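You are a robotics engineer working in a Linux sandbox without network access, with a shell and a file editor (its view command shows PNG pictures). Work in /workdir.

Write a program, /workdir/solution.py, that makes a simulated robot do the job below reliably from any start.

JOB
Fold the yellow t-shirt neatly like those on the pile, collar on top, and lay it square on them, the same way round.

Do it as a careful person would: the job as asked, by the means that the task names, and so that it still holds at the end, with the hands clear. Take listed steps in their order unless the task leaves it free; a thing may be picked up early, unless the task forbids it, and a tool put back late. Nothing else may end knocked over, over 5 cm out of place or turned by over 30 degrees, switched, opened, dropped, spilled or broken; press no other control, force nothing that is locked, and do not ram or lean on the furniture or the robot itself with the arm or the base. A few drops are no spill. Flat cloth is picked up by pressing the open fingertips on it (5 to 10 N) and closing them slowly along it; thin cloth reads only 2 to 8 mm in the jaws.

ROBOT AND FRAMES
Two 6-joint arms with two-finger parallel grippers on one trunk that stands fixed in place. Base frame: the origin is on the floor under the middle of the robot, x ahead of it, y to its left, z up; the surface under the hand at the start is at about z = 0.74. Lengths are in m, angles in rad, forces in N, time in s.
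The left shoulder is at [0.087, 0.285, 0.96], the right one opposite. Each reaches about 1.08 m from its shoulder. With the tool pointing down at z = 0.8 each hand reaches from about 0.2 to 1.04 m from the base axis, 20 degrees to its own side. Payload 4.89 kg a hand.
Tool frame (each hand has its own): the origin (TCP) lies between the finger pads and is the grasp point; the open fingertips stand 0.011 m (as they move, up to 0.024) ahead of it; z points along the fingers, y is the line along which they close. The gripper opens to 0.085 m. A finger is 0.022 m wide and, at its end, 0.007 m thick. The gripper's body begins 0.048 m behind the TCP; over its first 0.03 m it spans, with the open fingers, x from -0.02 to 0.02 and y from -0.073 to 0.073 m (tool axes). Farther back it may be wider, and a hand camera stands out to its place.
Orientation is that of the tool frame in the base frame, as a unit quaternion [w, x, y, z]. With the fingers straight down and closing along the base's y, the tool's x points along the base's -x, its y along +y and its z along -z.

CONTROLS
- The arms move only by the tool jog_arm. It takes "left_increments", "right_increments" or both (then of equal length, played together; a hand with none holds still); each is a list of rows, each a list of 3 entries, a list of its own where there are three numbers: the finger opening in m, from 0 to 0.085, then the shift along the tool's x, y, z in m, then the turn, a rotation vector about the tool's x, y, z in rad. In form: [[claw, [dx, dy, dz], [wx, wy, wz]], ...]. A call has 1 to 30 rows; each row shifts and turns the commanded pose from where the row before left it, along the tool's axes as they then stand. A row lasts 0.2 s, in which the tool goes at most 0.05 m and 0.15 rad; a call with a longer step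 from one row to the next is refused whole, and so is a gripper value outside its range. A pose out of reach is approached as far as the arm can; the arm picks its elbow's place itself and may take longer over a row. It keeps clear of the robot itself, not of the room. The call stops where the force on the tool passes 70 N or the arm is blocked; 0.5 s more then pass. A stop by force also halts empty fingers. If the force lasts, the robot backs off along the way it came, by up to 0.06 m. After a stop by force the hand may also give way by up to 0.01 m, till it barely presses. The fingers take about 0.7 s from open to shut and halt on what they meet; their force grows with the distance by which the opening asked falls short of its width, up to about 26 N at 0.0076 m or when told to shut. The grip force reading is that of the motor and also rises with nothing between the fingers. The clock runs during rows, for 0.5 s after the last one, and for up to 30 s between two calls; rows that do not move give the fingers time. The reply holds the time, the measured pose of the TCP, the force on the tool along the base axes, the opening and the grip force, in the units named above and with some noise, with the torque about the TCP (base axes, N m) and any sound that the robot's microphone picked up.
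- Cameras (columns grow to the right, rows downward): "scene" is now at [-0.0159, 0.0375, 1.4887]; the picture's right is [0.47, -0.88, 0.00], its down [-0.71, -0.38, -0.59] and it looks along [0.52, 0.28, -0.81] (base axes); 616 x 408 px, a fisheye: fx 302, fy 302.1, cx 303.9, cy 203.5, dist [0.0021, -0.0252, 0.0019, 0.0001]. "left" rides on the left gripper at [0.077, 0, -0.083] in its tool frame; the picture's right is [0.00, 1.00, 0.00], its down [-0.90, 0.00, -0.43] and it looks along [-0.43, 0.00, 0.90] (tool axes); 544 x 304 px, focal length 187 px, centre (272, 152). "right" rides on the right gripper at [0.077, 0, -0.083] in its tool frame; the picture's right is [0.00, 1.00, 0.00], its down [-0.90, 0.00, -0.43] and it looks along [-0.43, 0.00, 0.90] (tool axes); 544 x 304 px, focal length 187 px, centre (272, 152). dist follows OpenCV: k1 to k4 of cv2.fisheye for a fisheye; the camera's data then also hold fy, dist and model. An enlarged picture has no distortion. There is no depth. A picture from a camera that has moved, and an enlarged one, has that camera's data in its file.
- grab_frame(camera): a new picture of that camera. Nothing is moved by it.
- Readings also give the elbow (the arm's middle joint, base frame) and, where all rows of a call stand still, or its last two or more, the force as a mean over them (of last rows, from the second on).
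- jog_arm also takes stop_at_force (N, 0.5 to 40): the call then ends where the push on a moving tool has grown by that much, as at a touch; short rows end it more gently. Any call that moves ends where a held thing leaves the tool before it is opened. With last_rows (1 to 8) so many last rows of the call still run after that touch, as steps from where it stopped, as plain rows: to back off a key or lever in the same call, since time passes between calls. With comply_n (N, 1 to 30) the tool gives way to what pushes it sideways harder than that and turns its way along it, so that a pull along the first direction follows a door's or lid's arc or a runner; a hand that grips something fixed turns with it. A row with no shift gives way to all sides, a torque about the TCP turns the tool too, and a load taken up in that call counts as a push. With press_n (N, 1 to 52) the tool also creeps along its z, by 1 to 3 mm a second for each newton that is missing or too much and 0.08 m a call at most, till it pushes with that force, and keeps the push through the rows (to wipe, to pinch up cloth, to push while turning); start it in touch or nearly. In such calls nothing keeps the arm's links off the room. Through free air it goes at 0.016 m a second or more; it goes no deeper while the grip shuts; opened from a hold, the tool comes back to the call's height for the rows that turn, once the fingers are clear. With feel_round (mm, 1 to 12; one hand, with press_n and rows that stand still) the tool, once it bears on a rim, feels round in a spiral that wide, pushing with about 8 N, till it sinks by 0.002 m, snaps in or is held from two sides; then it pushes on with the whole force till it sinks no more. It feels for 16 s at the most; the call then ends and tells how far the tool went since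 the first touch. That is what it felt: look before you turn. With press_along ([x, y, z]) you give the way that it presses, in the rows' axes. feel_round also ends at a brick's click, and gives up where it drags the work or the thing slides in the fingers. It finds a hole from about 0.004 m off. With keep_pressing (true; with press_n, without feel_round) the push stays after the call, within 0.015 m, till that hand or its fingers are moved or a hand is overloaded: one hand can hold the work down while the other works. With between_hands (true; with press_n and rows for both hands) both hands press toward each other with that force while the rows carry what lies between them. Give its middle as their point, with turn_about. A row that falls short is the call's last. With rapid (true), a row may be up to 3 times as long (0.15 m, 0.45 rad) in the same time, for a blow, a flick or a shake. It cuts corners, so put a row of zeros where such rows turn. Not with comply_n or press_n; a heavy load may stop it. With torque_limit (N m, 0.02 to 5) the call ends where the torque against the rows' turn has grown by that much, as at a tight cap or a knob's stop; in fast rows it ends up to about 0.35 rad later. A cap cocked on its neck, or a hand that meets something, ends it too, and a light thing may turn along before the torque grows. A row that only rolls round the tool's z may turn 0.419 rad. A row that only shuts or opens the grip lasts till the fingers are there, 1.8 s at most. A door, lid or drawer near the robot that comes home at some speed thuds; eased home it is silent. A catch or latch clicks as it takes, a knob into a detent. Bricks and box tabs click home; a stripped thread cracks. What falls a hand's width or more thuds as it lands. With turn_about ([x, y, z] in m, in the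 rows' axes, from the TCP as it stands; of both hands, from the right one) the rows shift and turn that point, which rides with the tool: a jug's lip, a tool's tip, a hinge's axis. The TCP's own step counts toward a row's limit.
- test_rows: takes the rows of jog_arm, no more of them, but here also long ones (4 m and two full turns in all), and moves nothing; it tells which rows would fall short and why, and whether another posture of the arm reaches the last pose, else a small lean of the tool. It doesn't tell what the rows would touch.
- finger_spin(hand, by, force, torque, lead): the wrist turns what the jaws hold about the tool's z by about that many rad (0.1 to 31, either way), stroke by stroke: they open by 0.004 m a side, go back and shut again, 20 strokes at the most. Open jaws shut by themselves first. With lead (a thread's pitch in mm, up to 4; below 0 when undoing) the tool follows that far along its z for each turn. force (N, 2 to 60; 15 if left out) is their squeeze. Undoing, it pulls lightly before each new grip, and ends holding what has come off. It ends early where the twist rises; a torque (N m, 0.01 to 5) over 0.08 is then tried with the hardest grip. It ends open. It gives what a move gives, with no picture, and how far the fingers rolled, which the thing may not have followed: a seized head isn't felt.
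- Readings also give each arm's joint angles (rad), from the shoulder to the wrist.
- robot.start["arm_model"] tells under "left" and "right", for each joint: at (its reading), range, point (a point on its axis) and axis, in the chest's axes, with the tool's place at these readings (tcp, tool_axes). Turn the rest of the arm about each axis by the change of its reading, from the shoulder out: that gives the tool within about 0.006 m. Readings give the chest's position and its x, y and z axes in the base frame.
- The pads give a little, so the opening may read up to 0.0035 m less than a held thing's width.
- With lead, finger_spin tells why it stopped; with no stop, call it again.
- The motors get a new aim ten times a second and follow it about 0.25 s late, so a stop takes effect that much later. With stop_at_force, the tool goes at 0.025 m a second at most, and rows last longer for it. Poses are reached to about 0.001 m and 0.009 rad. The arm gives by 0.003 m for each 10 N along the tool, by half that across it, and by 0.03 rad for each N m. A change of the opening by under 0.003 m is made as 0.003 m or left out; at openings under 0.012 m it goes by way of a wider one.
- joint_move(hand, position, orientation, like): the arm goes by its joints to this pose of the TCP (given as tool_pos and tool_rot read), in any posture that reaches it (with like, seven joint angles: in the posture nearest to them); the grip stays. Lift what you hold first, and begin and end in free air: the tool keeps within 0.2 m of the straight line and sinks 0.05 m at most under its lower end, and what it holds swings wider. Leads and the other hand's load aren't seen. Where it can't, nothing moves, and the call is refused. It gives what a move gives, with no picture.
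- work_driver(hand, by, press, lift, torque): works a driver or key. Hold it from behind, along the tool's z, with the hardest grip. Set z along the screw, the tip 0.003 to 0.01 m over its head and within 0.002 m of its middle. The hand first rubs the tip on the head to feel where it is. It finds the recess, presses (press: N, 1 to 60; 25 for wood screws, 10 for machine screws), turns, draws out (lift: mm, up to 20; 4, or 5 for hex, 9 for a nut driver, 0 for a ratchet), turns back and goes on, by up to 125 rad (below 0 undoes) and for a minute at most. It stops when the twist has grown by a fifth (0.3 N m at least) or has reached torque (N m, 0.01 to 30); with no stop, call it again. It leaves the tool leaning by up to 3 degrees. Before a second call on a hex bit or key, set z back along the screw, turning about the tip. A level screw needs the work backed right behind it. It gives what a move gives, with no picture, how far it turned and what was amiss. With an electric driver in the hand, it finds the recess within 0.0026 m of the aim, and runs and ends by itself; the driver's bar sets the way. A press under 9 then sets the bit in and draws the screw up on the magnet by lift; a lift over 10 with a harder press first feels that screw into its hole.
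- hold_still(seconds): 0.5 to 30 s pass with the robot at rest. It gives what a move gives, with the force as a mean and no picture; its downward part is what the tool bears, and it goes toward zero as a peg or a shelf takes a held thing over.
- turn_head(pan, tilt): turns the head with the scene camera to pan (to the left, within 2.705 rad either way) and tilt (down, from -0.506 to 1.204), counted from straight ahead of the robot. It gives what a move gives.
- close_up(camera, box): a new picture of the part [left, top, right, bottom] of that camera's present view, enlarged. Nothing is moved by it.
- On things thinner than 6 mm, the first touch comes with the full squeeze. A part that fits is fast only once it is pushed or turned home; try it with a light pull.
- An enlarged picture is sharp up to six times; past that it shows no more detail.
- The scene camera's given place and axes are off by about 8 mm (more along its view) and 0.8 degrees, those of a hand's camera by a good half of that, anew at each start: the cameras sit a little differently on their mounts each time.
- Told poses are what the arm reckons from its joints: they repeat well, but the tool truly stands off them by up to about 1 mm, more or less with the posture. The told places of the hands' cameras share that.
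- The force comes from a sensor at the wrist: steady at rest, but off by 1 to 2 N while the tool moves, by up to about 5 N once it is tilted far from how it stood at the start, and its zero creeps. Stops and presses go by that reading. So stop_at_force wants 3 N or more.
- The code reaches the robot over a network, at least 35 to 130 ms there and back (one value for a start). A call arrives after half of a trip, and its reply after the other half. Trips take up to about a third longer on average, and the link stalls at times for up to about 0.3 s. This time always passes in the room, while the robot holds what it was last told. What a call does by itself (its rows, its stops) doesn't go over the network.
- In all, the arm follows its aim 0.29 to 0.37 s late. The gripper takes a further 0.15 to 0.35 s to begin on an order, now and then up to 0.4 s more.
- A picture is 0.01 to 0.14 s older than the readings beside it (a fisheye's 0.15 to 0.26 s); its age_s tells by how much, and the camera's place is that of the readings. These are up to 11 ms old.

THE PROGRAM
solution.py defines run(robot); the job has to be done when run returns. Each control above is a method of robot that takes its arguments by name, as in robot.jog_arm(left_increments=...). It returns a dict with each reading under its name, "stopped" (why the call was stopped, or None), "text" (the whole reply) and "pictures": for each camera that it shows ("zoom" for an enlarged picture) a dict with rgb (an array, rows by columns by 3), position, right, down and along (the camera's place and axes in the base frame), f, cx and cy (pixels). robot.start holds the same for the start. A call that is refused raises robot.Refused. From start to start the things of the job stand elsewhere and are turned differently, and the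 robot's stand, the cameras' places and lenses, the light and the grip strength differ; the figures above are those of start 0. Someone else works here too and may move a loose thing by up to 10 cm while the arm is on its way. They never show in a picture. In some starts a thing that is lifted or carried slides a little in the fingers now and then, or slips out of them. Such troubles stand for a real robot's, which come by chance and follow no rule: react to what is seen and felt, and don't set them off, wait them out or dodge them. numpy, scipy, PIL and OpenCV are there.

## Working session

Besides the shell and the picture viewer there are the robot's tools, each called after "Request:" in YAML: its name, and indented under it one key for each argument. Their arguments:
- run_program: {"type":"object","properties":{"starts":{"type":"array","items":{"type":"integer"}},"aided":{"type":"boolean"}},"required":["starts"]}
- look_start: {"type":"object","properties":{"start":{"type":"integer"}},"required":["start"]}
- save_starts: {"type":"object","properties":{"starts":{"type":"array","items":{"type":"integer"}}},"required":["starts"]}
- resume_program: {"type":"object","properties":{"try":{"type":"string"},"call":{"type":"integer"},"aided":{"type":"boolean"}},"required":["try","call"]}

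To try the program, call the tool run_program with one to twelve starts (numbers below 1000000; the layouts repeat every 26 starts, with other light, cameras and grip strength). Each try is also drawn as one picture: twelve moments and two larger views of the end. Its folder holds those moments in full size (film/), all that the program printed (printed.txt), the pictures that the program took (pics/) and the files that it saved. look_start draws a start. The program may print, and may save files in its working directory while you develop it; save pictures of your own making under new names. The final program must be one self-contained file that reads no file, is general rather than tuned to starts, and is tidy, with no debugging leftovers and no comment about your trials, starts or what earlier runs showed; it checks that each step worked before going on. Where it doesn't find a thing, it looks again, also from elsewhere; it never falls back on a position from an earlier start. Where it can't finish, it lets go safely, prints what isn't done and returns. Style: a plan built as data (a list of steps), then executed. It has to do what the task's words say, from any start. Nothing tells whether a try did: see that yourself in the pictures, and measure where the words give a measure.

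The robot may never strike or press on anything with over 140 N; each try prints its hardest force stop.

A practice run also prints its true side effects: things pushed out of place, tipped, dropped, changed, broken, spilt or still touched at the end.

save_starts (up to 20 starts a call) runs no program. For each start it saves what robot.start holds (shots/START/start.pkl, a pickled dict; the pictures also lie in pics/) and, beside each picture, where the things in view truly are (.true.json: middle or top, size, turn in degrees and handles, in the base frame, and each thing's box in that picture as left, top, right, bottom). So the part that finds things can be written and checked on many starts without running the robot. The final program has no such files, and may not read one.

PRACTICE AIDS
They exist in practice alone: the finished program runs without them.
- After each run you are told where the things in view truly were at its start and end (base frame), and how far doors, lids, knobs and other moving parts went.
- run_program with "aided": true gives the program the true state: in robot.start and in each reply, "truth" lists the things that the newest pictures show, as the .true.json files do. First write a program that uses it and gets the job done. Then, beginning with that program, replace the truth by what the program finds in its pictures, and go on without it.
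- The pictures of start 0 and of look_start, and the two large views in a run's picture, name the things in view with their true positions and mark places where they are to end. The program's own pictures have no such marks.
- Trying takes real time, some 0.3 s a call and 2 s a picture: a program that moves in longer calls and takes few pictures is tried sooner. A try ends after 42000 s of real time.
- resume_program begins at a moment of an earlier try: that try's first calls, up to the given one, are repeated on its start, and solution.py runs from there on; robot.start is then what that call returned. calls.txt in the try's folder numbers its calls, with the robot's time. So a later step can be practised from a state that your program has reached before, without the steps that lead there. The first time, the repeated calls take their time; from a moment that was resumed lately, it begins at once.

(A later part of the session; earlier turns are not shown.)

```bash
cd /workdir; ls; ls runs/042_start300; ls runs/042_start300/pics | wc -l; ls shots | head -30; cat shots/0/pics/*scene.true.json 2>/dev/null | head -60; cat NOTES* 2>/dev/null | head -50
```

```text
build.sh
dev
log.txt
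pics
runs
shots
solution.py
src
start0
calls.txt
film
film.png
pics
printed.txt
solution.py
192
0
1
10
11
12
13
14
15
16
17
18
19
2
20
21
22
23
24
25
3
4
5
6
7
8
9
{"time_s": 0.0, "things": [{"name": "yellow t-shirt", "centre": [0.766, 0.18, 0.774], "corners": [[0.664, 0.196, 0.743], [0.754, 0.087, 0.759], [0.86, 0.169, 0.793], [0.735, 0.287, 0.759]], "top_z": 0.855, "own_corners": [[0.749, 0.148, 0.741], [0.75, 0.207, 0.741], [0.722, 0.27, 0.741], [0.817, 0.136, 0.741]], "lies_open": 0.18, "neck": [0.763, 0.211, 0.803], "box": [341, 125, 396, 176]}]}
```

```bash
cd /workdir; sed -n 1,480p solution.py
```

```text
"""Fold the yellow t-shirt and lay it on the pile.

The shirt is drawn out of its heap till it lies flat and face down. Both sides are folded over its back and the
collar end down to the hem. One hand then takes it by a corner of that fold and tows it onto the pile. Each step
of PLAN is checked by the hands' cameras, and done again from where it went wrong.
"""
import itertools
from collections import namedtuple

import cv2
import numpy as np
from scipy.ndimage import gaussian_filter, gaussian_filter1d, map_coordinates, maximum_filter, maximum_filter1d
from scipy.spatial.transform import Rotation

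TABLE_Z = 0.74
UP = np.array([0.0, 0.0, 1.0])
SIDE = {"left": 1, "right": -1}


class Trouble(Exception):
    """A step did not work."""


class Missed(Trouble):
    """The fingers got no hold, so the shirt has not been moved by them."""


def unit(v):
    return np.asarray(v, float) / max(np.linalg.norm(v), 1e-9)


def bearing(v):
    return np.arctan2(v[1], v[0])


def along(angle):
    return np.array([np.cos(angle), np.sin(angle)])


def left_of(v):
    return np.array([-v[1], v[0]])


def wrap(angle):
    return (angle + np.pi) % (2 * np.pi) - np.pi


class Frame:
    """A place on the table with a direction; u runs along it and v to its left."""

    def __init__(self, origin, direction):
        self.origin, self.u = np.asarray(origin, float), unit(direction)
        self.v = left_of(self.u)

    def place(self, u, v=0.0):
        return self.origin + np.multiply.outer(u, self.u) + np.multiply.outer(v, self.v)

    def measure(self, places):
        return (places - self.origin) @ self.u, (places - self.origin) @ self.v


# ---------------------------------------------------------------- the arms
# A pose is [x, y, z, yaw, lean x, lean y, opening]: the place of the fingertips, the turn
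# about the vertical, and the horizontal vector (rad) toward which the fingers lean.

FINGERTIP = 0.024
UPPER_ARM, FOREARM, WRIST_OFFSET, WRIST_LINK, HAND_LENGTH = 0.425, 0.392, 0.134, 0.1, 0.266
STRETCH, FOLD = 0.805, 0.17
ROLL_LIMIT = 2.95
FINGERS_DOWN = np.diag([-1.0, 1.0, -1.0])


def pose(xy, height, yaw, lean=(0, 0), opening=0.0):
    """Fingertips at xy and this high over the table."""
    return np.array([xy[0], xy[1], TABLE_Z + height, yaw, lean[0], lean[1], opening])


def jaw_yaw(closing):
    """The yaw at which the fingers close along this direction."""
    return bearing(closing) - np.pi / 2


def swing(lean):
    return Rotation.from_rotvec([lean[1], -lean[0], 0]).as_matrix()


def tool_axes(p):
    c, s = np.cos(p[3]), np.sin(p[3])
    return swing(p[4:6]) @ np.array([[c, -s, 0], [s, c, 0], [0, 0, 1]]) @ FINGERS_DOWN


def arm_base(hand):
    return np.array([0.06, 0.42 * SIDE[hand], 0.96])


def nearer_hand(place):
    return "left" if place[1] > 0 else "right"


class Posture:
    """How an arm stands, elbow up, when its hand is at a pose."""

    def __init__(self, hand, p):
        self.hand, self.p, self.axes = hand, p, tool_axes(p)
        fingers = self.axes[:, 2]
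        self.wrist = p[:3] - HAND_LENGTH * fingers
        d = self.wrist - arm_base(hand)
        out = np.sqrt(max(d[0] ** 2 + d[1] ** 2 - WRIST_OFFSET ** 2, 1e-6))
        self.heading = bearing(d) + SIDE[hand] * np.arctan2(WRIST_OFFSET, out)
        self.ahead = np.append(along(self.heading), 0)
        self.across = np.append(left_of(self.ahead), 0)
        self.link = unit(np.cross(fingers, self.across))
        self.span = np.array([out, d[2]]) - WRIST_LINK * np.array([self.link @ self.ahead, self.link[2]])
        self.stretch = np.hypot(*self.span)
        self.strain = max(0, self.stretch - STRETCH, FOLD - self.stretch)
        back = -self.axes[:, 0]
        roll = np.arctan2(np.cross(back, self.link) @ fingers, self.link @ back)
        self.roll = p[3] - self.heading + wrap(roll - p[3] + self.heading)

    def spheres(self):
        """The arm as rows of centre and radius; the last two rows are the fingers."""
        inward = -SIDE[self.hand] * self.across
        d = np.clip(self.stretch, 0.05, UPPER_ARM + FOREARM - 1e-4)
        rise = bearing(self.span) + np.arccos((UPPER_ARM ** 2 + d ** 2 - FOREARM ** 2) / (2 * UPPER_ARM * d))
        base = arm_base(self.hand)
        elbow = base + UPPER_ARM * (np.cos(rise) * self.ahead + np.sin(rise) * UP)
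        knuckle = self.wrist - WRIST_LINK * self.link
        x, y, z = self.axes.T
        tip, half = self.p[:3], 0.036 + 0.2 * self.p[6]
        links = [(base + 0.138 * inward, elbow + 0.138 * inward, 0.085, 8),
                 (elbow + 0.02 * inward, elbow + 0.15 * inward, 0.08, 4),
                 (elbow, knuckle - 0.127 * inward, 0.04, 10),
                 (knuckle - 0.147 * inward, knuckle, 0.042, 5),
                 (knuckle, self.wrist + 0.01 * self.link, 0.042, 4),
                 (self.wrist - 0.02 * z, tip - 0.125 * z, 0.042, 6),
                 (tip - 0.12 * z + 0.06 * x, tip - 0.115 * z + 0.085 * x, 0.03, 2),
                 (tip - 0.14 * z - 0.04 * x, tip - 0.12 * z - 0.04 * x, 0.02, 2),
                 (tip - 0.08 * z - half * y, tip - 0.08 * z + half * y, 0.02, 4),
                 (tip - 0.02 * z - self.p[6] / 2 * y, tip - 0.02 * z + self.p[6] / 2 * y, 0.013, 2)]
        return np.vstack([np.column_stack([np.linspace(a, b, n), np.full(n, r)]) for a, b, r, n in links])


def within_reach(hand, p):
    """The pose with the least added lean that lets the arm reach it, its fingertips not below the table."""
    outward = unit(p[:2] - arm_base(hand)[:2]) * (-1 if Posture(hand, p).stretch < FOLD else 1)
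    best, least = p, np.inf
    for extra in np.arange(0, 1.25, 0.04):
        q = p.copy()
        q[4:6] += extra * outward
        strain = Posture(hand, q).strain
        if strain < least:
            best, least = q, strain
        if strain == 0:
            break
    best[2] = max(best[2], TABLE_Z + abs(tool_axes(best)[2, :2]) @ [0.008, 0.014])
    return best


def drawn_in(hand, p):
    """The pose itself, or where it lies beyond the outstretched arm, the farthest one on the way to it."""
    beyond = max(0, Posture(hand, p).stretch - STRETCH - 0.005)
    return p - np.r_[beyond * unit(p[:2] - arm_base(hand)[:2]), np.zeros(5)]


def first_shut(track):
    return next(index for index, p in enumerate(track) if p[6] == 0)


def reached(hand, track):
    """The track brought within reach, and turned so that both fingertips touch alike where the hand must lean to pinch."""
    grip, turn = track[first_shut(track)], 0.0
    lean = within_reach(hand, grip)[4:6]
    if np.linalg.norm(lean - grip[4:6]) > 0.05 and np.linalg.norm(grip[4:6]) < 0.5:
        askew, allowed = wrap(2 * (bearing(lean) - grip[3])) / 2, np.arcsin(min(0.1 / np.linalg.norm(lean), 1))
        turn = askew - np.clip(askew, -allowed, allowed)
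    return np.array([within_reach(hand, p + np.eye(7)[3] * turn) for p in track])


def gap_between(a, b):
    return (np.linalg.norm(a[:, None, :3] - b[None, :, :3], axis=2) - a[:, None, 3] - b[None, :, 3]).min()


def fill_in(start, tracks, step):
    """Poses at even, short steps through the tracks (hand: poses), the hands keeping time."""
    rows = {hand: [start[hand]] for hand in tracks}
    for targets in zip(*tracks.values()):
        count = 1
        for hand, q in zip(tracks, targets):
            p = rows[hand][-1]
            turn = Rotation.from_matrix(tool_axes(p).T @ tool_axes(q)).magnitude()
            turn = max(turn, abs(q[3] - p[3]))
            count = max(count, (np.linalg.norm(q[:3] - p[:3]) + FINGERTIP * turn) / step, turn / 0.125)
        for hand, q in zip(tracks, targets):
            between = np.linspace(rows[hand][-1], q, int(np.ceil(count)) + 1)[1:]
            between[:, 6] = q[6]
            rows[hand].extend(between)
    return {hand: poses[1:] for hand, poses in rows.items()}


class Arms:
    """Moves the hands through poses, clear of each other and of the room."""

    def __init__(self, robot):
        self.robot = robot
        self.wall = None  # a frame that points into it
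        self.at = {}
        self.take_readings(robot.start)
        for hand in SIDE:
            self.at[hand][6] = min(self.width[hand], 0.085) if self.width[hand] > 0.015 else 0.0

    def take_readings(self, reply):
        self.reply = reply
        self.width = {hand: reply[hand + "_grip_width"] for hand in SIDE}
        for hand in SIDE:
            w, x, y, z = reply[hand + "_tool_rot"]
            axes = Rotation.from_quat([x, y, z, w]).as_matrix()
            lean = unit(axes[:2, 2]) * np.arccos(np.clip(-axes[2, 2], -1, 1))
            yaw = bearing(-(swing(lean).T @ axes)[:, 0])
            opening = self.at[hand][6] if hand in self.at else 0.0
            p = np.r_[reply[hand + "_tool_pos"] + FINGERTIP * axes[:, 2], yaw, lean, opening]
            p[3] -= 2 * np.pi * np.round(Posture(hand, p).roll / (2 * np.pi))
            self.at[hand] = p

    def move(self, tracks, step=0.045):
        """Play the tracks (hand: poses); raise Trouble where the robot stops short."""
        tracks = {hand: [within_reach(hand, p) for p in poses] for hand, poses in tracks.items()}
        rows = {hand: [drawn_in(hand, p) for p in poses] for hand, poses in fill_in(self.at, tracks, step).items()}
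        steps = {hand: self.increments(self.at[hand], poses) for hand, poses in rows.items()}
        for first in range(0, len(next(iter(rows.values()))), 30):
            part = {hand: poses[first:first + 30] for hand, poses in rows.items()}
            reply = self.robot.jog_arm(**{hand + "_increments": steps[hand][first:first + 30] for hand in part})
            for hand, poses in part.items():
                self.at[hand][6] = poses[-1][6]
            self.take_readings(reply)
            if reply["stopped"]:
                raise Trouble(f"the move was stopped: {reply['stopped']}")
            for hand, poses in part.items():
                idle = poses[-1][6] > 0 and poses[-1][2] > TABLE_Z + 0.1
                if np.linalg.norm(self.at[hand][:3] - poses[-1][:3]) > (0.06 if idle else 0.015):
                    raise Trouble(f"the {hand} hand fell short")
                if abs(reply[hand + "_wrist_force"][2]) > 3:
                    self.at[hand] = poses[-1].copy()  # in touch the arm gives, but its aim stays

    def feel_down(self, hand, p):
        """Lower a hand toward a pose till it touches something; tell where it then stands."""
        start = self.at[hand]
        rows = self.increments(start, fill_in(self.at, {hand: [p]}, 0.02)[hand])
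        self.take_readings(self.robot.jog_arm(**{hand + "_increments": rows}, stop_at_force=5))
        return self.at[hand]

    @staticmethod
    def increments(start, poses):
        rows = []
        for p, q in zip([start] + poses, poses):
            a, b = tool_axes(p), tool_axes(q)
            shift = a.T @ (q[:3] - FINGERTIP * b[:, 2] - p[:3] + FINGERTIP * a[:, 2])
            rows.append([float(q[6]), shift.tolist(), Rotation.from_matrix(a.T @ b).as_rotvec().tolist()])
        return rows

    def fault(self, poses):
        """How far (m, roughly) these poses of both hands are from being safe and reachable."""
        postures = [Posture(hand, p) for hand, p in poses.items()]
        bodies = [posture.spheres() for posture in postures]
        total = max(0, 0.03 - gap_between(*bodies))
        for posture, body in zip(postures, bodies):
            total += posture.strain + 0.1 * max(0, abs(posture.roll) - ROLL_LIMIT)
            total += self.intrusion(body)
        return total

    def intrusion(self, body, margin=0.0):
        """How far an arm's spheres sink into the table, or come nearer to the wall than the margin."""
        depth = max(0, TABLE_Z + 0.003 - (body[:-2, 2] - body[:-2, 3]).min())
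        if self.wall is not None:
            depth += max(0, (self.wall.measure(body[12:, :2])[0] + body[12:, 3]).max() + margin)
        return depth

    def rest_pose(self, hand):
        return pose([0.36, 0.31 * SIDE[hand]], 0.26, 0.0, opening=self.at[hand][6])

    def assign(self, tracks, hands=None):
        """Choose for each track the hand and the way round that suit it best."""
        choices = []
        for chosen in [hands] if hands else itertools.permutations(SIDE, len(tracks)):
            variants = []
            for hand, track in zip(chosen, tracks):
                poses = reached(hand, track)
                rolls = [Posture(hand, p).roll for p in poses]
                turns = (max(rolls) + min(rolls)) / 2 / np.pi
                variants.append([poses - np.eye(7)[3] * np.pi * k for k in (np.floor(turns), np.floor(turns) + 1)])
            for option in itertools.product(*variants):
                option = dict(zip(chosen, option))
                resting = {hand: self.rest_pose(hand) for hand in SIDE}
                fault = max(self.fault({**resting, **dict(zip(option, poses))}) for poses in zip(*option.values()))
                effort = sum(np.linalg.norm(poses[:, 4:6], axis=1).mean()
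                             + 0.1 * abs(Posture(hand, poses[0]).roll)
                             + np.linalg.norm(poses[:, :2] - arm_base(hand)[:2], axis=1).mean()
                             for hand, poses in option.items())
                choices.append((100 * fault + effort, fault, option))
        _, fault, option = min(choices, key=lambda choice: choice[0])
        return option, fault

    def travel(self, goals, staying=()):
        """Go through free air to the goals; a hand without one goes to rest, unless it is staying."""
        rest = {hand: self.rest_pose(hand) for hand in SIDE if hand not in staying}
        goals = {hand: within_reach(hand, p) for hand, p in {**rest, **goals}.items()}
        singly = [[{hand: goals[hand]} for hand in order] for order in itertools.permutations(goals)]
        routes = [[goals]] + singly
        routes += [[{hand: rest[hand]}] + route for hand in rest for route in routes]
        routes += [[{hand: rest[hand]} for hand in order] + route
                   for order in itertools.permutations(rest) for route in [[goals]] + singly]
        best, least = None, np.inf
        for route in routes:
            now, fault = dict(self.at), 0
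            for leg in route:
                rows = fill_in(now, {hand: [p] for hand, p in leg.items()}, 0.045)
                for poses in zip(*rows.values()):
                    now.update(zip(rows, poses))
                    fault = max(fault, self.fault(now))
            if fault < least - 0.002:
                best, least = route, fault
            if least < 0.004:
                break
        if least > 0.025:
            raise Trouble("no clear way for the arms")
        for leg in best:
            leg = {hand: [p] for hand, p in leg.items() if np.abs(p - self.at[hand]).max() > 0.012}
            if leg:
                self.move(leg)


# ---------------------------------------------------------------- pictures

SPACING = 0.002


def project(picture, points):
    """Column and row at which a picture shows these points."""
    x, y, z = np.moveaxis((points - picture["position"]) @ camera_axes(picture).T, -1, 0)
    if picture.get("model") == "fisheye":
        radius = np.hypot(x, y) + 1e-9
        angle = np.minimum(np.arctan2(radius, z), 1.5)
        scale = angle * np.polyval([*picture["dist"][::-1], 1], angle ** 2) / radius
    else:
        scale = 1 / np.maximum(z, 1e-3)
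    return picture["cx"] + picture["f"] * scale * x, picture["cy"] + picture.get("fy", picture["f"]) * scale * y


def camera_axes(picture):
    return np.array([picture[axis] for axis in ("right", "down", "along")])


def mount_error(picture, tcp, axes, opening):
    """How far a hand's camera is from its told place, along its own axes, by where it sees the dark finger pads."""
    shade = np.log(cv2.GaussianBlur(picture["rgb"].astype(np.float32).sum(2), (0, 0), 0.6) + 30)
    rim = np.vstack([[[0.008 * s, 0.011, 0, 1], [-0.011, 0.011 * s - 0.004, -1, 0]]
                     for s in np.linspace(-1, 1, 7)])  # x and z on a pad's rim, and the way out of it

    def shade_at(margin, shifts):
        pads = [np.insert(rim[:, :2] + margin * rim[:, 2:], 1, side * opening / 2, axis=1) for side in (1, -1)]
        points = tcp + np.vstack(pads) @ axes.T - (shifts @ camera_axes(picture))[:, None]
        return map_coordinates(shade, project(picture, points)[::-1], order=1)

    best = np.zeros(3)
    for step, count, margin, least in ((0.002, 12, 0.003, 0.55), (0.0004, 10, 0.001, 0.3)):
        shifts = best + step * np.array(list(itertools.product(range(-count, count + 1), repeat=3)))
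        contrast = np.tanh(shade_at(margin, shifts) - shade_at(-margin, shifts)).mean(1)
        if contrast.max() < least:
            return None
        best = shifts[np.argmax(contrast)]
    return best


def grown(mask, cells):
    """The mask grown by so many cells, or shrunk by a negative number."""
    if cells < 0:
        return ~grown(~mask, -cells)
    return cv2.distanceTransform((~mask).astype(np.uint8), cv2.DIST_L2, cv2.DIST_MASK_PRECISE) <= cells


def border(mask):
    """The outer border of the mask's largest patch, anticlockwise, as columns and rows."""
    contours, _ = cv2.findContours(mask.astype(np.uint8), cv2.RETR_EXTERNAL, cv2.CHAIN_APPROX_NONE)
    if not contours:
        return np.zeros((0, 2), np.int32)
    return max(contours, key=cv2.contourArea)[::-1, 0]


def largest_patch(mask, convex=False):
    """The mask's largest patch with its holes filled."""
    patch, cells = np.zeros(mask.shape, np.uint8), border(mask)
    if len(cells):
        cv2.fillPoly(patch, [cv2.convexHull(cells.copy()) if convex else cells.copy()], 1)
    return patch > 0


class Map:
    """Pictures redrawn as one view from straight above; columns run along x and rows along y."""

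    def __init__(self, pictures, centre, half, height=0.004, cell=0.0015):
        self.pictures, self.height, self.cell = pictures, height, cell
        self.corner = np.asarray(centre, float) - half
        ticks = np.arange(0, 2 * half, cell)
        self.xy = self.corner + np.dstack(np.meshgrid(ticks, ticks))
        points = np.dstack([self.xy, np.full(self.xy.shape[:2], TABLE_Z + height)])
        total, weights = np.zeros(points.shape, np.float32), np.zeros(points.shape[:2], np.float32)
        for picture in pictures:
            column, row = (a.astype(np.float32) for a in project(picture, points))
            rows, columns = picture["rgb"].shape[:2]
            margin = np.minimum(np.minimum(column, columns - 1 - column), np.minimum(row, rows - 1 - row))
            weight = (np.maximum(margin, 0) / 100) ** 4
            total += weight[..., None] * cv2.remap(picture["rgb"], column, row, cv2.INTER_CUBIC)
            weights += weight
        self.seen = weights > 0
        self.rgb = total / np.maximum(weights, 1e-20)[..., None]
        red, green, blue = np.moveaxis(cv2.GaussianBlur(self.rgb, (0, 0), 0.7), 2, 0)
        self.yellow = (green - blue > 0.28 * green + 2) & (green > 0.62 * red)
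        self.red = (red > 1.5 * green + 5) & (red > 1.4 * blue)
        blueness = (blue + 1) / (abs(red) + 1)
        blueness /= np.percentile(blueness[self.seen], 92).clip(1.0, 1.6) if self.seen.any() else 1  # the table's is 1
        self.blue = (blueness > 0.84) & (blue > 50)
        self.pale = ~self.yellow & (blueness > 0.55) & (blueness < 0.84) & (red > 90)

    def at(self, layer, xy):
        """What a layer holds at these places; beyond the map, what it holds at its rim."""
        cells = np.round((np.asarray(xy) - self.corner) / self.cell).astype(int).clip(0, len(layer) - 1)
        return layer[cells[..., 1], cells[..., 0]]

    def grown(self, mask, distance):
        return grown(mask, distance / self.cell)

    def area(self, mask):
        return mask.sum() * self.cell ** 2

    def seams(self, cloth):
        """Thin dark lines on the cloth, from 0 (none) to 1 (plain)."""
        shade = np.log(np.maximum(self.rgb[..., 0] + self.rgb[..., 1], 0) + 5)
        xx, yy, xy = (gaussian_filter(shade, 0.0016 / self.cell, order) for order in ((0, 2), (2, 0), (1, 1)))
        valley = (xx + yy) / 2 + np.hypot((xx - yy) / 2, xy)
        inner = self.grown(cloth, -0.004)
        grain = np.median(abs(xx - yy)[inner]) if inner.any() else 1.0
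        return maximum_filter(np.clip((valley / grain - 2.5) / 2.5, 0, 1) * inner, 3)

    def outline(self, mask):
        """The border of a patch as evenly spaced places, anticlockwise."""
        places = gaussian_filter1d(self.corner + self.cell * border(mask), 1.0, axis=0, mode="wrap")
        places = np.vstack([places, places[:1]])
        run = np.r_[0, np.cumsum(np.linalg.norm(np.diff(places, axis=0), axis=1))]
        return np.column_stack([np.interp(np.arange(0, run[-1], SPACING), run, c) for c in places.T])


class Room:
    """The table top, the heap and the pile, from a wide view."""

    def __init__(self, pictures):
        self.map = view = Map(pictures, [0.8, 0.0], 1.2, height=0.0, cell=0.005)
        blue = view.grown(view.grown(view.blue & (view.xy[..., 0] > 0.15), -0.02), 0.02)
        labels = cv2.connectedComponents(blue.astype(np.uint8))[1]
        ahead = blue & (np.linalg.norm(view.xy - [0.7, 0], axis=2) < 0.5)
        top = largest_patch(blue & (labels == np.argmax(np.bincount(labels[ahead], minlength=1))))
        self.table = largest_patch(view.grown(view.grown(top, 0.25), -0.25)) & largest_patch(top, convex=True)
        inside = view.grown(self.table, -0.015)
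        shirt, pile = (largest_patch(view.grown(view.grown(mask & inside, -0.01), 0.01))
                       for mask in (view.yellow, view.red))
        self.shirt, self.pile = (self.place_of(mask, least) for mask, least in ((shirt, 0.006), (pile, 0.02)))
        self.inset = np.subtract(*(cv2.distanceTransform(mask.astype(np.uint8), cv2.DIST_L2, 5)
                                   for mask in (self.table, ~self.table))) * view.cell

    def place_of(self, mask, least_area, height=0.04):
        if self.map.area(mask) < least_area:
            return None
        eye = np.array(self.map.pictures[0]["position"])
        return eye[:2] + (self.map.xy[mask].mean(0) - eye[:2]) * (1 - height / (eye[2] - TABLE_Z))

    def margin(self, places):
        """How far each place lies inside the table's edge."""
        return self.map.at(self.inset, places)

    def place_for(self, shape, direction):
        """The nearest place with room for a shape (its corners on one side) that points in this direction."""
        corners = Frame([0, 0], direction).place(*np.transpose([(u, side * v) for u, v in shape for side in (1, -1)]))
```

```bash
cd /workdir; sed -n 480,960p solution.py
```

```text
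        corners = Frame([0, 0], direction).place(*np.transpose([(u, side * v) for u, v in shape for side in (1, -1)]))
        middles = np.dstack(np.meshgrid(np.arange(0.58, 0.9, 0.01), np.arange(-0.3, 0.3, 0.01))).reshape(-1, 2)
        rim = middles[:, None] + corners
        room = np.minimum(self.margin(rim), np.linalg.norm(rim - self.pile, axis=-1) - 0.19).min(1)
        middle = middles[np.argmin(20 * np.maximum(0.035 - room, 0) + middles[:, 0] + 0.3 * abs(middles[:, 1]))]
        return Frame(middle, direction)


# ---------------------------------------------------------------- the shirt and the pile

LENGTH, HALF_WIDTH, SPAN = 0.43, 0.157, 0.54
ROUNDING = 0.004  # the pile's round edges look this much farther in than they are
FLAT_SHAPE = [(-0.215, 0.16), (0.09, 0.2), (0.22, 0.12)]
WIDE_SHAPE = [(-0.16, 0.17), (0.17, 0.26)]
# A place to pinch at the outline, the way out of the cloth there, and how far it is below the shirt's end.
Grip = namedtuple("Grip", "place outward drop")


def neckline(view, seams, frame, half_width, depths):
    """How plainly the two arcs of a front neckline show below the frame's origin, from 0 to 1."""
    sweep = np.linspace(-0.9, 0.9, 41)
    best = 0.0
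    for depth, skew, power in itertools.product(depths, np.linspace(-0.012, 0.012, 7), (2, 2.6)):
        sag = 1 - abs(sweep) ** power
        arcs = [frame.place(-(depth + rib) * sag, (half_width + 0.8 * rib) * sweep + skew * sag) for rib in (0, 0.015)]
        best = max(best, view.at(seams, np.vstack(arcs)).mean())
    return best


def straight_line(x, y):
    """Slope and offset of the line that most of these points follow."""
    first, second = np.triu_indices(len(x), max(len(x) // 4, 1))
    slope = np.median((y[second] - y[first]) / (x[second] - x[first]))
    return slope, np.median(y - slope * x)


class Collar:
    """A hollow of the outline between two corners, and the log odds that it is the collar."""

    def __init__(self, shirt, right, left):
        view, outline, count = shirt.view, shirt.outline, len(shirt.outline)
        self.shirt, self.ends = shirt, {1: left, -1: right}
        chord = outline[left] - outline[right]
        width = np.linalg.norm(chord)
        self.frame = Frame((outline[left] + outline[right]) / 2, -left_of(chord))
        hollow = (right + np.arange((left - right) % count + 1)) % count
        middle = hollow[len(hollow) // 6:-(len(hollow) // 6)]
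        rib = max(view.at(shirt.seams, outline[middle] - depth * shirt.normals[middle]).mean()
                  for depth in np.arange(0.011, 0.0175, 0.001))
        u, v = self.frame.measure(outline[hollow])
        arc = 1 - (2 * v / width) ** 2
        depth = -(u @ arc) / (arc @ arc)
        roughness = np.sqrt(np.mean((u + depth * arc) ** 2))
        shoulders = -self.frame.measure(outline[[(left + 15) % count, right - 15]])[0]
        u, v = self.frame.measure(view.xy)
        printed = (shirt.disc & (abs(u + 0.135) < 0.05) & (abs(v) < 0.05)).any()
        self.face_up = printed or neckline(view, shirt.seams, self.frame, width / 2, np.arange(0.04, 0.075, 0.003)) > 0.46
        self.odds = (6.7 * rib + 1.5 * printed + 180 * min(depth, 0.014) - 1060 * roughness
                     - 80 * abs(width - 0.102) - 34 * abs(shoulders - 0.022).sum() - 3.4)

    def free_grip(self):
        """A grip beside the collar, on the side away from the shirt's bulk."""
        side = -1 if self.frame.measure(self.shirt.middle)[1] > 0 else 1
        return Grip(*self.shirt.edge_pinch(self.ends[side] + side * round(0.025 / SPACING), 0.012), 0.0)

    def depth(self):
        """How far the cloth reaches below the collar."""
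        return self.shirt.extent(Frame(self.frame.origin, self.frame.v), 1, [0.0], 0.05)[0]

    def shoulder_grips(self):
        """Grips on either side, as far out as the outline runs on like a shoulder."""
        grips = []
        for side, end in self.ends.items():
            runs = np.arange(0.03, 0.101, SPACING)
            indices = (end + side * np.round(runs / SPACING).astype(int)) % len(self.shirt.outline)
            u, v = self.frame.measure(self.shirt.outline[indices])
            astray = (abs(u + 0.011 + 0.38 * runs) > 0.01 + 0.15 * runs) | (side * v < 0.04 + 0.6 * runs)
            best = max(np.argmax(np.append(astray, True)) - 7, 0)
            grips.append(Grip(*self.shirt.edge_pinch(indices[best], 0.012), runs[best] / 2))
        return grips


class Shirt:
    """The shirt as one view from above shows it."""

    def __init__(self, view, mask):
        self.view, self.mask, self.area = view, mask, view.area(mask)
        self.cells = view.xy[mask]
        self.middle = self.cells.mean(0)
        self.seams = view.seams(mask & view.yellow)
        self.disc = view.grown(view.pale & largest_patch(mask, convex=True), -0.007)  # of the print on its chest
        self.outline = view.outline(mask)
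        tangents = np.roll(self.outline, -5, 0) - np.roll(self.outline, 5, 0)
        self.normals = -left_of(tangents.T).T / np.maximum(np.linalg.norm(tangents, axis=1), 1e-9)[:, None]

    def flaps(self):
        """What sticks out of the shirt, as tip and outward direction, the largest first."""
        view = self.view
        bulk = view.grown(view.grown(self.mask, -0.04), 0.04)
        if not bulk.any():
            bulk = view.grown(self.mask, -0.015)
        reach = cv2.distanceTransform((~bulk).astype(np.uint8), cv2.DIST_L2, 5) * view.cell
        count, labels = cv2.connectedComponents((self.mask & (reach > 0.003)).astype(np.uint8))
        found = []
        for label in range(1, count):
            flap = labels == label
            tip = view.xy[flap & (reach > reach[flap].max() - 0.003)].mean(0)
            found.append((reach[flap].sum(), tip))
        return [(tip, self.outward_at(tip)) for _, tip in sorted(found, key=lambda flap: -flap[0])]

    def ends(self, axis):
        """The two places of the outline that lie farthest apart, above all along this axis."""
        places = self.outline[::2]
        apart = places[:, None] - places
        spans = np.linalg.norm(apart, axis=2) + 0.5 * abs(apart @ axis)
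        return places[list(np.unravel_index(np.argmax(spans), spans.shape))]

    def side_corner(self, ends):
        """The tip that stands farthest off the line between the ends, and its outward direction."""
        tip = self.outline[np.argmax(abs(Frame(ends[0], ends[1] - ends[0]).measure(self.outline)[1]))]
        return tip, self.outward_at(tip)

    def outward_at(self, tip):
        return unit(tip - self.cells[np.linalg.norm(self.cells - tip, axis=1) < 0.05].mean(0))

    def hollows(self):
        """Pairs of outline indices: two corners, a collar's width apart, with a hollow between them."""
        outline, count = self.outline, len(self.outline)
        before, after = outline - np.roll(outline, 4, 0), np.roll(outline, -4, 0) - outline
        bend = wrap(bearing(after.T) - bearing(before.T))
        corners = np.flatnonzero((bend > 0.25) & (bend == maximum_filter1d(bend, 7, mode="wrap")))
        for first, second in itertools.permutations(corners, 2):
            steps, chord = (second - first) % count, outline[second] - outline[first]
            width = np.linalg.norm(chord)
            if 0.07 < width < 0.125 and steps * SPACING < 1.5 * width:
                depth = (outline[(first + np.arange(steps)) % count] - outline[first]) @ left_of(chord / width)
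                if depth.min() > -0.004 and 0.004 < depth.max() < 0.04:
                    yield first, second

    def collar(self, expected=None):
        """The collar, if it lies free at the outline; the nearer to where it is expected, the poorer a likeness will do."""
        def odds(collar):
            if expected is None:
                return collar.odds
            return collar.odds + np.interp(np.linalg.norm(collar.frame.origin - expected), [0.04, 0.06, 0.15], [3, 0, -3])

        best = max((Collar(self, *ends) for ends in self.hollows()), key=odds, default=None)
        return best if best and odds(best) > -1 else None

    def edge_pinch(self, index, inset):
        """The place a little inside the outline at this index, and the outward direction there."""
        index %= len(self.outline)
        return self.outline[index] - inset * self.normals[index], self.normals[index]

    def extent(self, frame, side, stations, band=0.005):
        """How far the cloth reaches to one side of the frame's axis at each station along it."""
        u, v = frame.measure(self.cells)
        return np.array([np.max(side * v[abs(u - station) < band], initial=-1.0) for station in stations])

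    def side_edge(self, frame, side, stations):
        """The straight line that one side mostly follows, as slope and offset in the frame."""
        return straight_line(stations, side * self.extent(frame, side, stations))


class Spread:
    """How nearly the shirt lies like a flat one; top is the middle of its top edge and points away from the hem."""

    def __init__(self, shirt, top):
        self.shirt = shirt
        u, v = top.measure(shirt.outline)
        self.corners = corners = [shirt.outline[np.argmax(side * v - u)] for side in (1, -1)]
        hem, across = np.mean(corners, 0), corners[0] - corners[1]
        self.frame = frame = Frame(hem, top.origin - hem)
        self.length = np.linalg.norm(top.origin - hem)
        self.hem_width = np.linalg.norm(across)
        self.skew = abs(unit(across) @ frame.u)
        self.tilt = abs(top.v @ frame.u)
        self.body = {side: shirt.extent(frame, side, np.arange(0.03, 0.24, 0.01)).min() for side in (1, -1)}
        self.sleeve = {side: shirt.extent(frame, side, np.arange(0.26, 0.42, 0.01)).max() for side in (1, -1)}
        ends = Frame(hem, frame.v)
        self.shoulder = {side: self.length - shirt.extent(ends, -1, [0.105 * side])[0] for side in (1, -1)}
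        u, v = frame.measure(shirt.view.xy)
        panel = (abs(v) < 0.085) & (u > 0.04) & (u < self.length - 0.05)
        self.creases = np.mean(shirt.seams[panel] > 0.9) if panel.any() else 1.0
        self.drawn_out = self.length > 0.37 and self.hem_width > 0.06 and self.skew < 0.45 and shirt.area > 0.07
        self.hem_free = self.length > 0.22 and 0.22 < self.hem_width < 0.35 and self.skew < 0.4 and shirt.area > 0.075

    def flaw(self):
        """The worst departure from lying flat; up to 1 is good enough to fold."""
        return max(abs(self.length - LENGTH) / 0.027,
                   (2 * HALF_WIDTH - self.hem_width) / 0.035, self.skew / 0.1, self.tilt / 0.15,
                   (HALF_WIDTH - min(self.body.values())) / 0.025, max(self.shoulder.values()) / 0.045,
                   self.creases / 0.04)

    def top_grips(self):
        """Grips on the top edge: on a sleeve where that lies out, else on the shoulder."""
        u, v = self.frame.measure(self.shirt.outline)
        grips = []
        for side in (1, -1):
            lateral, drop = (0.18, 0.065) if self.sleeve[side] > HALF_WIDTH + 0.03 else (0.135, 0.05)
            index = np.argmin(abs(side * v - lateral) + 3 * np.maximum(self.length - u - drop, 0))
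            grips.append(Grip(*self.shirt.edge_pinch(index, 0.012), np.clip(self.length - u[index], 0, drop)))
        return grips

    def hem_grips(self):
        """Grips on the hem, a finger's width from its corners."""
        across = unit(self.corners[0] - self.corners[1])
        places = [corner - side * 0.02 * across for corner, side in zip(self.corners, (1, -1))]
        nearest = [self.shirt.outline[np.argmin(np.linalg.norm(self.shirt.outline - place, axis=1))] for place in places]
        return [Grip(place - 0.012 * left_of(across), left_of(across), -0.02) for place in nearest]


class Pack:
    """The folded shirt as a rectangle; its frame lies in its middle and points to the end that its print is farther from."""

    def __init__(self, shirt):
        hull = cv2.convexHull(shirt.outline.astype(np.float32))[:, 0]
        if not shirt.disc.any():
            raise Trouble("the front of the shirt is not on top")
        centre, _, angle = cv2.minAreaRect(hull)
        disc = shirt.view.xy[shirt.disc].mean(0)
        frame = Frame(centre, max(along(np.radians(angle + np.arange(0, 360, 90))).T, key=lambda way: way @ (centre - disc)))
        for _ in range(2):
            fold = frame.measure(hull)[0].min()
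            hem = np.median(shirt.extent(Frame(frame.origin, frame.v), -1, np.linspace(-0.07, 0.07, 15)))
            stations = np.linspace(fold + 0.03, hem - 0.02, 15)
            (slope, left), (other_slope, right) = (shirt.side_edge(frame, side, stations) for side in (1, -1))
            frame = Frame(frame.place((fold + hem) / 2, (left + right) / 2), frame.u + (slope + other_slope) / 2 * frame.v)
        self.frame, self.length, self.width = frame, hem - fold, left - right
        u, v = frame.measure(hull)
        self.sticking_out = max(abs(v).max() - self.width / 2, u.max() - self.length / 2)
        self.fill = cv2.contourArea(hull) / (np.ptp(u) * np.ptp(v))

    def flaw(self, pile, gain=0.0):
        """The worst departure from a shirt of the pile, were it longer by the gain; up to 1 is neat."""
        length, width = pile.length + 2 * ROUNDING, pile.width + 2 * ROUNDING
        return max(abs(self.length + gain - length) / 0.018, abs(self.width - width) / 0.019,
                   self.sticking_out / 0.015, (1 - self.fill) / 0.18)

    def misfit(self, pile):
        """How far its edges are, at the worst, from those of the pile."""
        signs = np.array([[1, 1, -1, -1], [1, -1, -1, 1]])
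        corners = self.frame.place(*signs * [[self.length / 2], [self.width / 2]])
        return abs(pile.frame.measure(corners) - signs * [[pile.length / 2 + ROUNDING], [pile.width / 2 + ROUNDING]]).max()


class Pile:
    """The folded shirt on top of the pile; its frame points from its middle to its collar."""

    def __init__(self, pictures, near, top=None):
        self.top = top or self.height_by_parallax(pictures, near)
        view = Map(pictures[-1:], near, 0.3, self.top - 0.008)
        mask = self.patch(view, near)
        if view.area(mask) < 0.025 or (mask & view.grown(~view.seen, 0.005)).any():
            raise Trouble("the pile is not in full view")
        centre, sides, angle = cv2.minAreaRect(view.outline(mask).astype(np.float32))
        self.width, self.length = sorted(sides)
        axis = along(np.radians(angle + 90 * (sides[1] > sides[0])))
        seams = view.seams(mask)

        def likeness(way):
            return max(neckline(view, seams, Frame(centre + (self.length / 2 - setback) * way, way), half_width,
                                np.arange(0.03, 0.07, 0.003)) for setback in (0, 0.008) for half_width in (0.04, 0.045, 0.05))

        self.frame = Frame(centre, max((axis, -axis), key=likeness))

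    def distance(self, places):
        """How far the nearest of these places lies outside its edges."""
        u, v = self.frame.measure(places)
        return np.min(np.maximum(abs(u) - self.length / 2, abs(v) - self.width / 2))

    @staticmethod
    def patch(view, near):
        red = view.red & view.grown(view.grown(view.blue, 0.16), -0.16) & (np.linalg.norm(view.xy - near, axis=2) < 0.27)
        return largest_patch(view.grown(view.grown(red, -0.006), 0.006))

    def height_by_parallax(self, pictures, near):
        """The height at which the pictures agree best about where the pile is."""
        heights, misfits = np.arange(0.01, 0.12, 0.004), []
        for height in heights:
            first, second = (self.patch(Map([picture], near, 0.3, height, 0.003), near) for picture in pictures)
            misfits.append((first ^ second).sum() / max((first | second).sum(), 1))
        return heights[np.argmin(misfits)] + 0.008


# ---------------------------------------------------------------- ways of handling cloth
# A track is one hand's list of poses: it hovers, takes hold, carries, lets go and rises.

BITE, SCOOP_LEAN = 0.021, 0.9
TOW = 0.18  # a folded shirt drawn by a corner turns about a point this far behind the grip
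SLEW, LAG = 0.1, 0.007  # it trails this much nearer to lengthwise than its diagonal, and this much farther behind
REACH, ASKEW = 1.098, 0.9


def view_pose(hand, spot, height=0.0, distance=0.35):
    """The most upright pose from which the hand's camera has this spot in the middle of its free view."""
    outward = unit(spot - arm_base(hand)[:2])
    poses = [pose(spot - distance * np.sin(lean) * outward, height + distance * np.cos(lean), 0, lean * outward, 0.085)
             for lean in np.arange(0, 1.2, 0.05)]
    return min(poses, key=lambda p: Posture(hand, p).strain)


def pinch(place, yaw, opening, lean=(0, 0), hover=0.13):
    """Press the open fingertips on the cloth and close them along it."""
    return [pose(place, height, yaw, lean, opening) for height in (hover, 0.02, 0)] + [pose(place, 0, yaw, lean)]


def release(place, height, yaw, onward, lean=(0, 0), opening=0.025):
    """Set the cloth down, open, and wipe its pinched edge flat on the way out."""
    return [pose(place, height, yaw, lean), pose(place, height, yaw, lean, opening),
            pose(place + onward, height + 0.015, yaw, lean, opening), pose(place + onward, 0.13, yaw, lean, opening)]


def drag_out(tip, outward, line, turn, height):
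    """Let the shirt hang free from one tip, turned by so much, then draw it out along the line."""
    grip, yaw = tip - 0.01 * outward, jaw_yaw(left_of(outward))
    turned = yaw + turn
    return [pinch(grip, yaw, 0.04, hover=0.15)
            + [pose(grip - 0.03 * outward, 0.24, yaw), pose((grip + line.origin) / 2, 0.44, yaw + turn / 2)]
            + [pose(line.origin, height, turned)] * 8
            + [pose(line.origin, 0.42, turned), pose(line.place(0.15), 0.26, turned), pose(line.place(0.41), 0.04, turned)]
            + release(line.place(0.44), 0.012, turned, 0.02 * line.u, opening=0.04)]


def draw_aside(grip, way, distance):
    """Lift an edge a little and draw it this way, off what lies under it."""
    yaw = jaw_yaw(grip.outward)
    return (pinch(grip.place, yaw, 0.03) + [pose(grip.place + part * distance * way, 0.05, yaw) for part in (0.2, 0.75)]
            + release(grip.place + distance * way, 0.012, yaw, 0.025 * way))


def lay_out(grips, outward, flip, target, opening, spread, shear):
    """Let the shirt hang from two grips at one edge and draw it out along the target; a flip of -1 turns it over.

    To keep the arms apart, the hands lean toward each other by spread, and while they carry, along y by shear.
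    """
    held = Frame((grips[0].place + grips[1].place) / 2, outward)
    turn = wrap(bearing(target.u) - bearing(flip * held.u))
    tracks = []
    for grip in grips:
        toe = wrap(bearing(grip.outward) - bearing(held.u))
        yaw, (ahead, aside) = jaw_yaw(held.u), held.measure(grip.place)
        length, end_yaw = LENGTH - grip.drop - 0.012, yaw + turn + flip * 0.6 * toe
        tilt, slant = -spread * np.sign(aside), np.array([0, shear * np.sign(aside)])
        track = pinch(grip.place, yaw + toe, opening, tilt * held.v)
        for part, height in ((0, 0.1), (0.35, 0.27), (0.7, 0.39), (1, 0.47)):
            between = Frame((1 - part) * held.origin + part * target.origin, along(bearing(held.u) + part * turn))
            track.append(pose(between.place((1 - part) * ahead, aside), height - part * grip.drop,
                              (1 - part) * (yaw + toe) + part * end_yaw, tilt * between.v + slant))
        lean = tilt * flip * target.v
        track += [pose(target.place(u, flip * aside), height, end_yaw, lean + part * slant)
                  for u, height, part in ((0, length + 0.01, 1), (0.12, length - 0.1, 1), (length - 0.05, 0.05, 0.3))]
        tracks.append(track + release(target.place(length, flip * aside), 0.012, end_yaw, 0.025 * target.u, lean))
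    return tracks


def fold_over(edge, inward, depth, hover, lean):
    """Carry an edge in an arch over a fold line that lies so deep inside it."""
    grip, yaw, reach = edge + 0.012 * inward, jaw_yaw(inward), depth - 0.012
    arch = [pose(grip + reach * (1 - np.cos(angle)) * inward, 0.003 + 0.0045 * angle + 0.7 * reach * np.sin(angle), yaw, lean)
            for angle in np.pi * np.array([0.2, 0.4, 0.6, 0.8])]
    return pinch(grip, yaw, 0.03, lean, hover) + arch + release(grip + 2 * reach * inward, 0.017, yaw, 0.025 * inward, lean)


def fold_top_down(strip, length, tops, spread):
    """Both hands carry the top edge of the strip (lateral place: how far up it is there) down to its hem."""
    tracks, yaw = [], jaw_yaw(strip.u)
    for v, top in tops.items():
        start, end, lean = top - 0.016, length - top + 0.057, -spread * np.sign(v) * strip.v
        arch = [(start - 0.02, 0.04), (start - 0.1, 0.09), (end + 0.1, 0.09), (end + 0.03, 0.05)]
        tracks.append(pinch(strip.place(start, v), yaw, 0.04, lean)
                      + [pose(strip.place(u, v), height, yaw, lean) for u, height in arch]
                      + release(strip.place(end, v), 0.028, yaw, -0.03 * strip.u, lean))
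    return tracks


def corner_grip(pack, middle, side, inset):
    """The grip on the pack's fold so far from one end of it, and the way to draw it, were its middle at this frame."""
    way = bearing(middle.u) + side * (bearing([-pack.length, pack.width]) + SLEW)
    return Frame(middle.place(BITE - pack.length / 2, side * (pack.width / 2 - inset)), along(way))


def tow_path(start, goal, first, second, straight=0.04):
    """Places and headings of a grip that tows the pack from the start to the goal, on a curve and then straight."""
    begin, end = start.place(-TOW), goal.place(LAG - TOW - straight)
    controls = np.array([begin, begin + first * start.u, end - second * goal.u, end])
    t = np.linspace(0, 1, 200)[:, None] ** 2
    curve = np.hstack([(1 - t) ** 3, 3 * t * (1 - t) ** 2, 3 * t * t * (1 - t), t ** 3]) @ controls
    pivots = np.vstack([curve, goal.place(LAG - TOW - np.linspace(straight, 0, 20)[1:])])
    headings = np.unwrap(bearing(np.gradient(pivots, axis=0).T))
    places = pivots + TOW * along(headings).T
    run = np.r_[0, np.cumsum(np.linalg.norm(np.diff(places, axis=0), axis=1))]
    stops = np.linspace(0, run[-1], int(run[-1] / 0.03) + 2)
    return np.column_stack([np.interp(stops, run, c) for c in places.T]), np.interp(stops, run, headings)


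def best_tow_path(hand, pack, pile, side, room):
    """The gentlest path, for a grip near one end of the pack's fold, that stays on the table and in reach and ends straight."""
    base = arm_base(hand)[:2]

    def cost(path):
        places, headings = path
        middles = places - 0.115 * along(headings).T
        near = np.linalg.norm(middles - pile.frame.origin, axis=1) < 0.27
        bends = np.sum(np.diff(headings) ** 2 * (1 + 10 * near[1:])) + 10 * max(0, np.ptp(headings[-4:]) - 0.15)
        overreach = max(0, np.linalg.norm(places - base, axis=1).max() - REACH)
        overhang = max(0, 0.13 - room.margin(middles).min())
        return bends + 0.01 * len(places) + 100 * overreach + 30 * overhang

    aim = Frame(pile.frame.place(-0.004), pile.frame.u)  # the pack spreads that way when it is let go
    for inset in np.arange(0.018, 0.043, 0.003):
        start, goal = (corner_grip(pack, middle, side, inset) for middle in (pack.frame, aim))
        if np.linalg.norm(goal.origin - base) < REACH + 0.004:
            break
    handles = (0.01, 0.03, 0.06, 0.1, 0.15, 0.2, 0.3, 0.4)
    places, headings = min((tow_path(start, goal, *shape) for shape in itertools.product(handles, handles)), key=cost)
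    radii = np.linalg.norm(places - base, axis=1, keepdims=True)
    return base + (places - base) * np.minimum(REACH / radii, 1), headings


def towing_pose(arms, hand, place, height, heading, wanted):
    """The pose, with level fingertips, that comes nearest to pointing back at the towed pack, but for the wanted swerve."""
    choices = sorted(itertools.product(np.arange(-2.1, 2.11, 0.1), np.arange(-0.3, 1.21, 0.05)),
                     key=lambda choice: 1.5 * abs(choice[0] - wanted) + abs(choice[1] - SCOOP_LEAN))
    best, least = None, np.inf
    for swerve, tilt in choices:
        p = scoop_pose(place, height, heading + swerve, tilt)
        posture = Posture(hand, p)
        fault = max(0, posture.strain - 0.003)
        if fault < least - 0.001:
            fault += arms.intrusion(posture.spheres(), 0.02)
            if fault < least - 0.001:
                best, least = p, fault
        if least <= 0.001:
            break
    return best


def scoop_pose(place, height, backward, tilt=SCOOP_LEAN, opening=0.0):
    """One finger over the other, the hand standing off from its fingertips toward the bearing backward."""
    return pose(place, height, backward - np.pi / 2, -tilt * along(backward), opening)


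def final_swerve(arms, hand, places, headings, pile):
    """How far askew the hand must stand at the end of a tow."""
    return 0.9 * max((towing_pose(arms, hand, place, pile.top + 0.035, heading, 0)[3] + np.pi / 2 - heading
                      for place, heading in zip(places[-5:], headings[-5:])), key=abs)


def tow_onto_pile(arms, hand, places, headings, swerve, pile):
    """Slide one finger under the pack's corner, swerve as the hand must at the end, close, and draw it onto the pile."""
    crossing = pile.top + 0.042 + 0.013 * abs(swerve)  # held askew, more of the pack has to climb the pile's edge
    heights = np.interp(np.linalg.norm(places - places[-1], axis=1), [0, 0.065, 0.32, 0.42],
                        [pile.top + 0.021, crossing, crossing, 0.03])
    entry, opening = headings[0] + np.clip(swerve, -0.7, 0.7), 0.045
    low = (opening / 2 + 0.007) * np.sin(SCOOP_LEAN)
    track = [scoop_pose(places[0] + off * along(entry), height, entry, opening=opening)
             for off, height in ((0.05, 0.12), (0.05, low), (0.025, low), (0, low))]
    track += [scoop_pose(places[0], low, headings[0] + swerve, opening=jaws) for jaws in (opening, 0)]
    track += [towing_pose(arms, hand, *point, swerve) for point in zip(places[1:], heights[1:], headings[1:])]
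    last, back = track[-1], 0.045 * along(headings[-1] + np.clip(swerve, -1.1, 1.1))
    return [track + [last + [*shift, rise, 0, 0, 0, 0.03] for shift, rise in (([0, 0], 0.004), (back, 0.006), (back, 0.1))]]


# ---------------------------------------------------------------- the job

# What a spreading move should leave: the shirt on these spots, longest along this axis, and its top edge if known.
Outcome = namedtuple("Outcome", "spots axis top")


def spots_along(line):
    return [line.place(0.09), line.place(0.34)]


def streak(names, name):
    """How many times in a row the list ends with this name."""
    return len(list(itertools.takewhile(name.__eq__, reversed(names))))


class Job:
    """The steps of the job, and what they have found out."""
```

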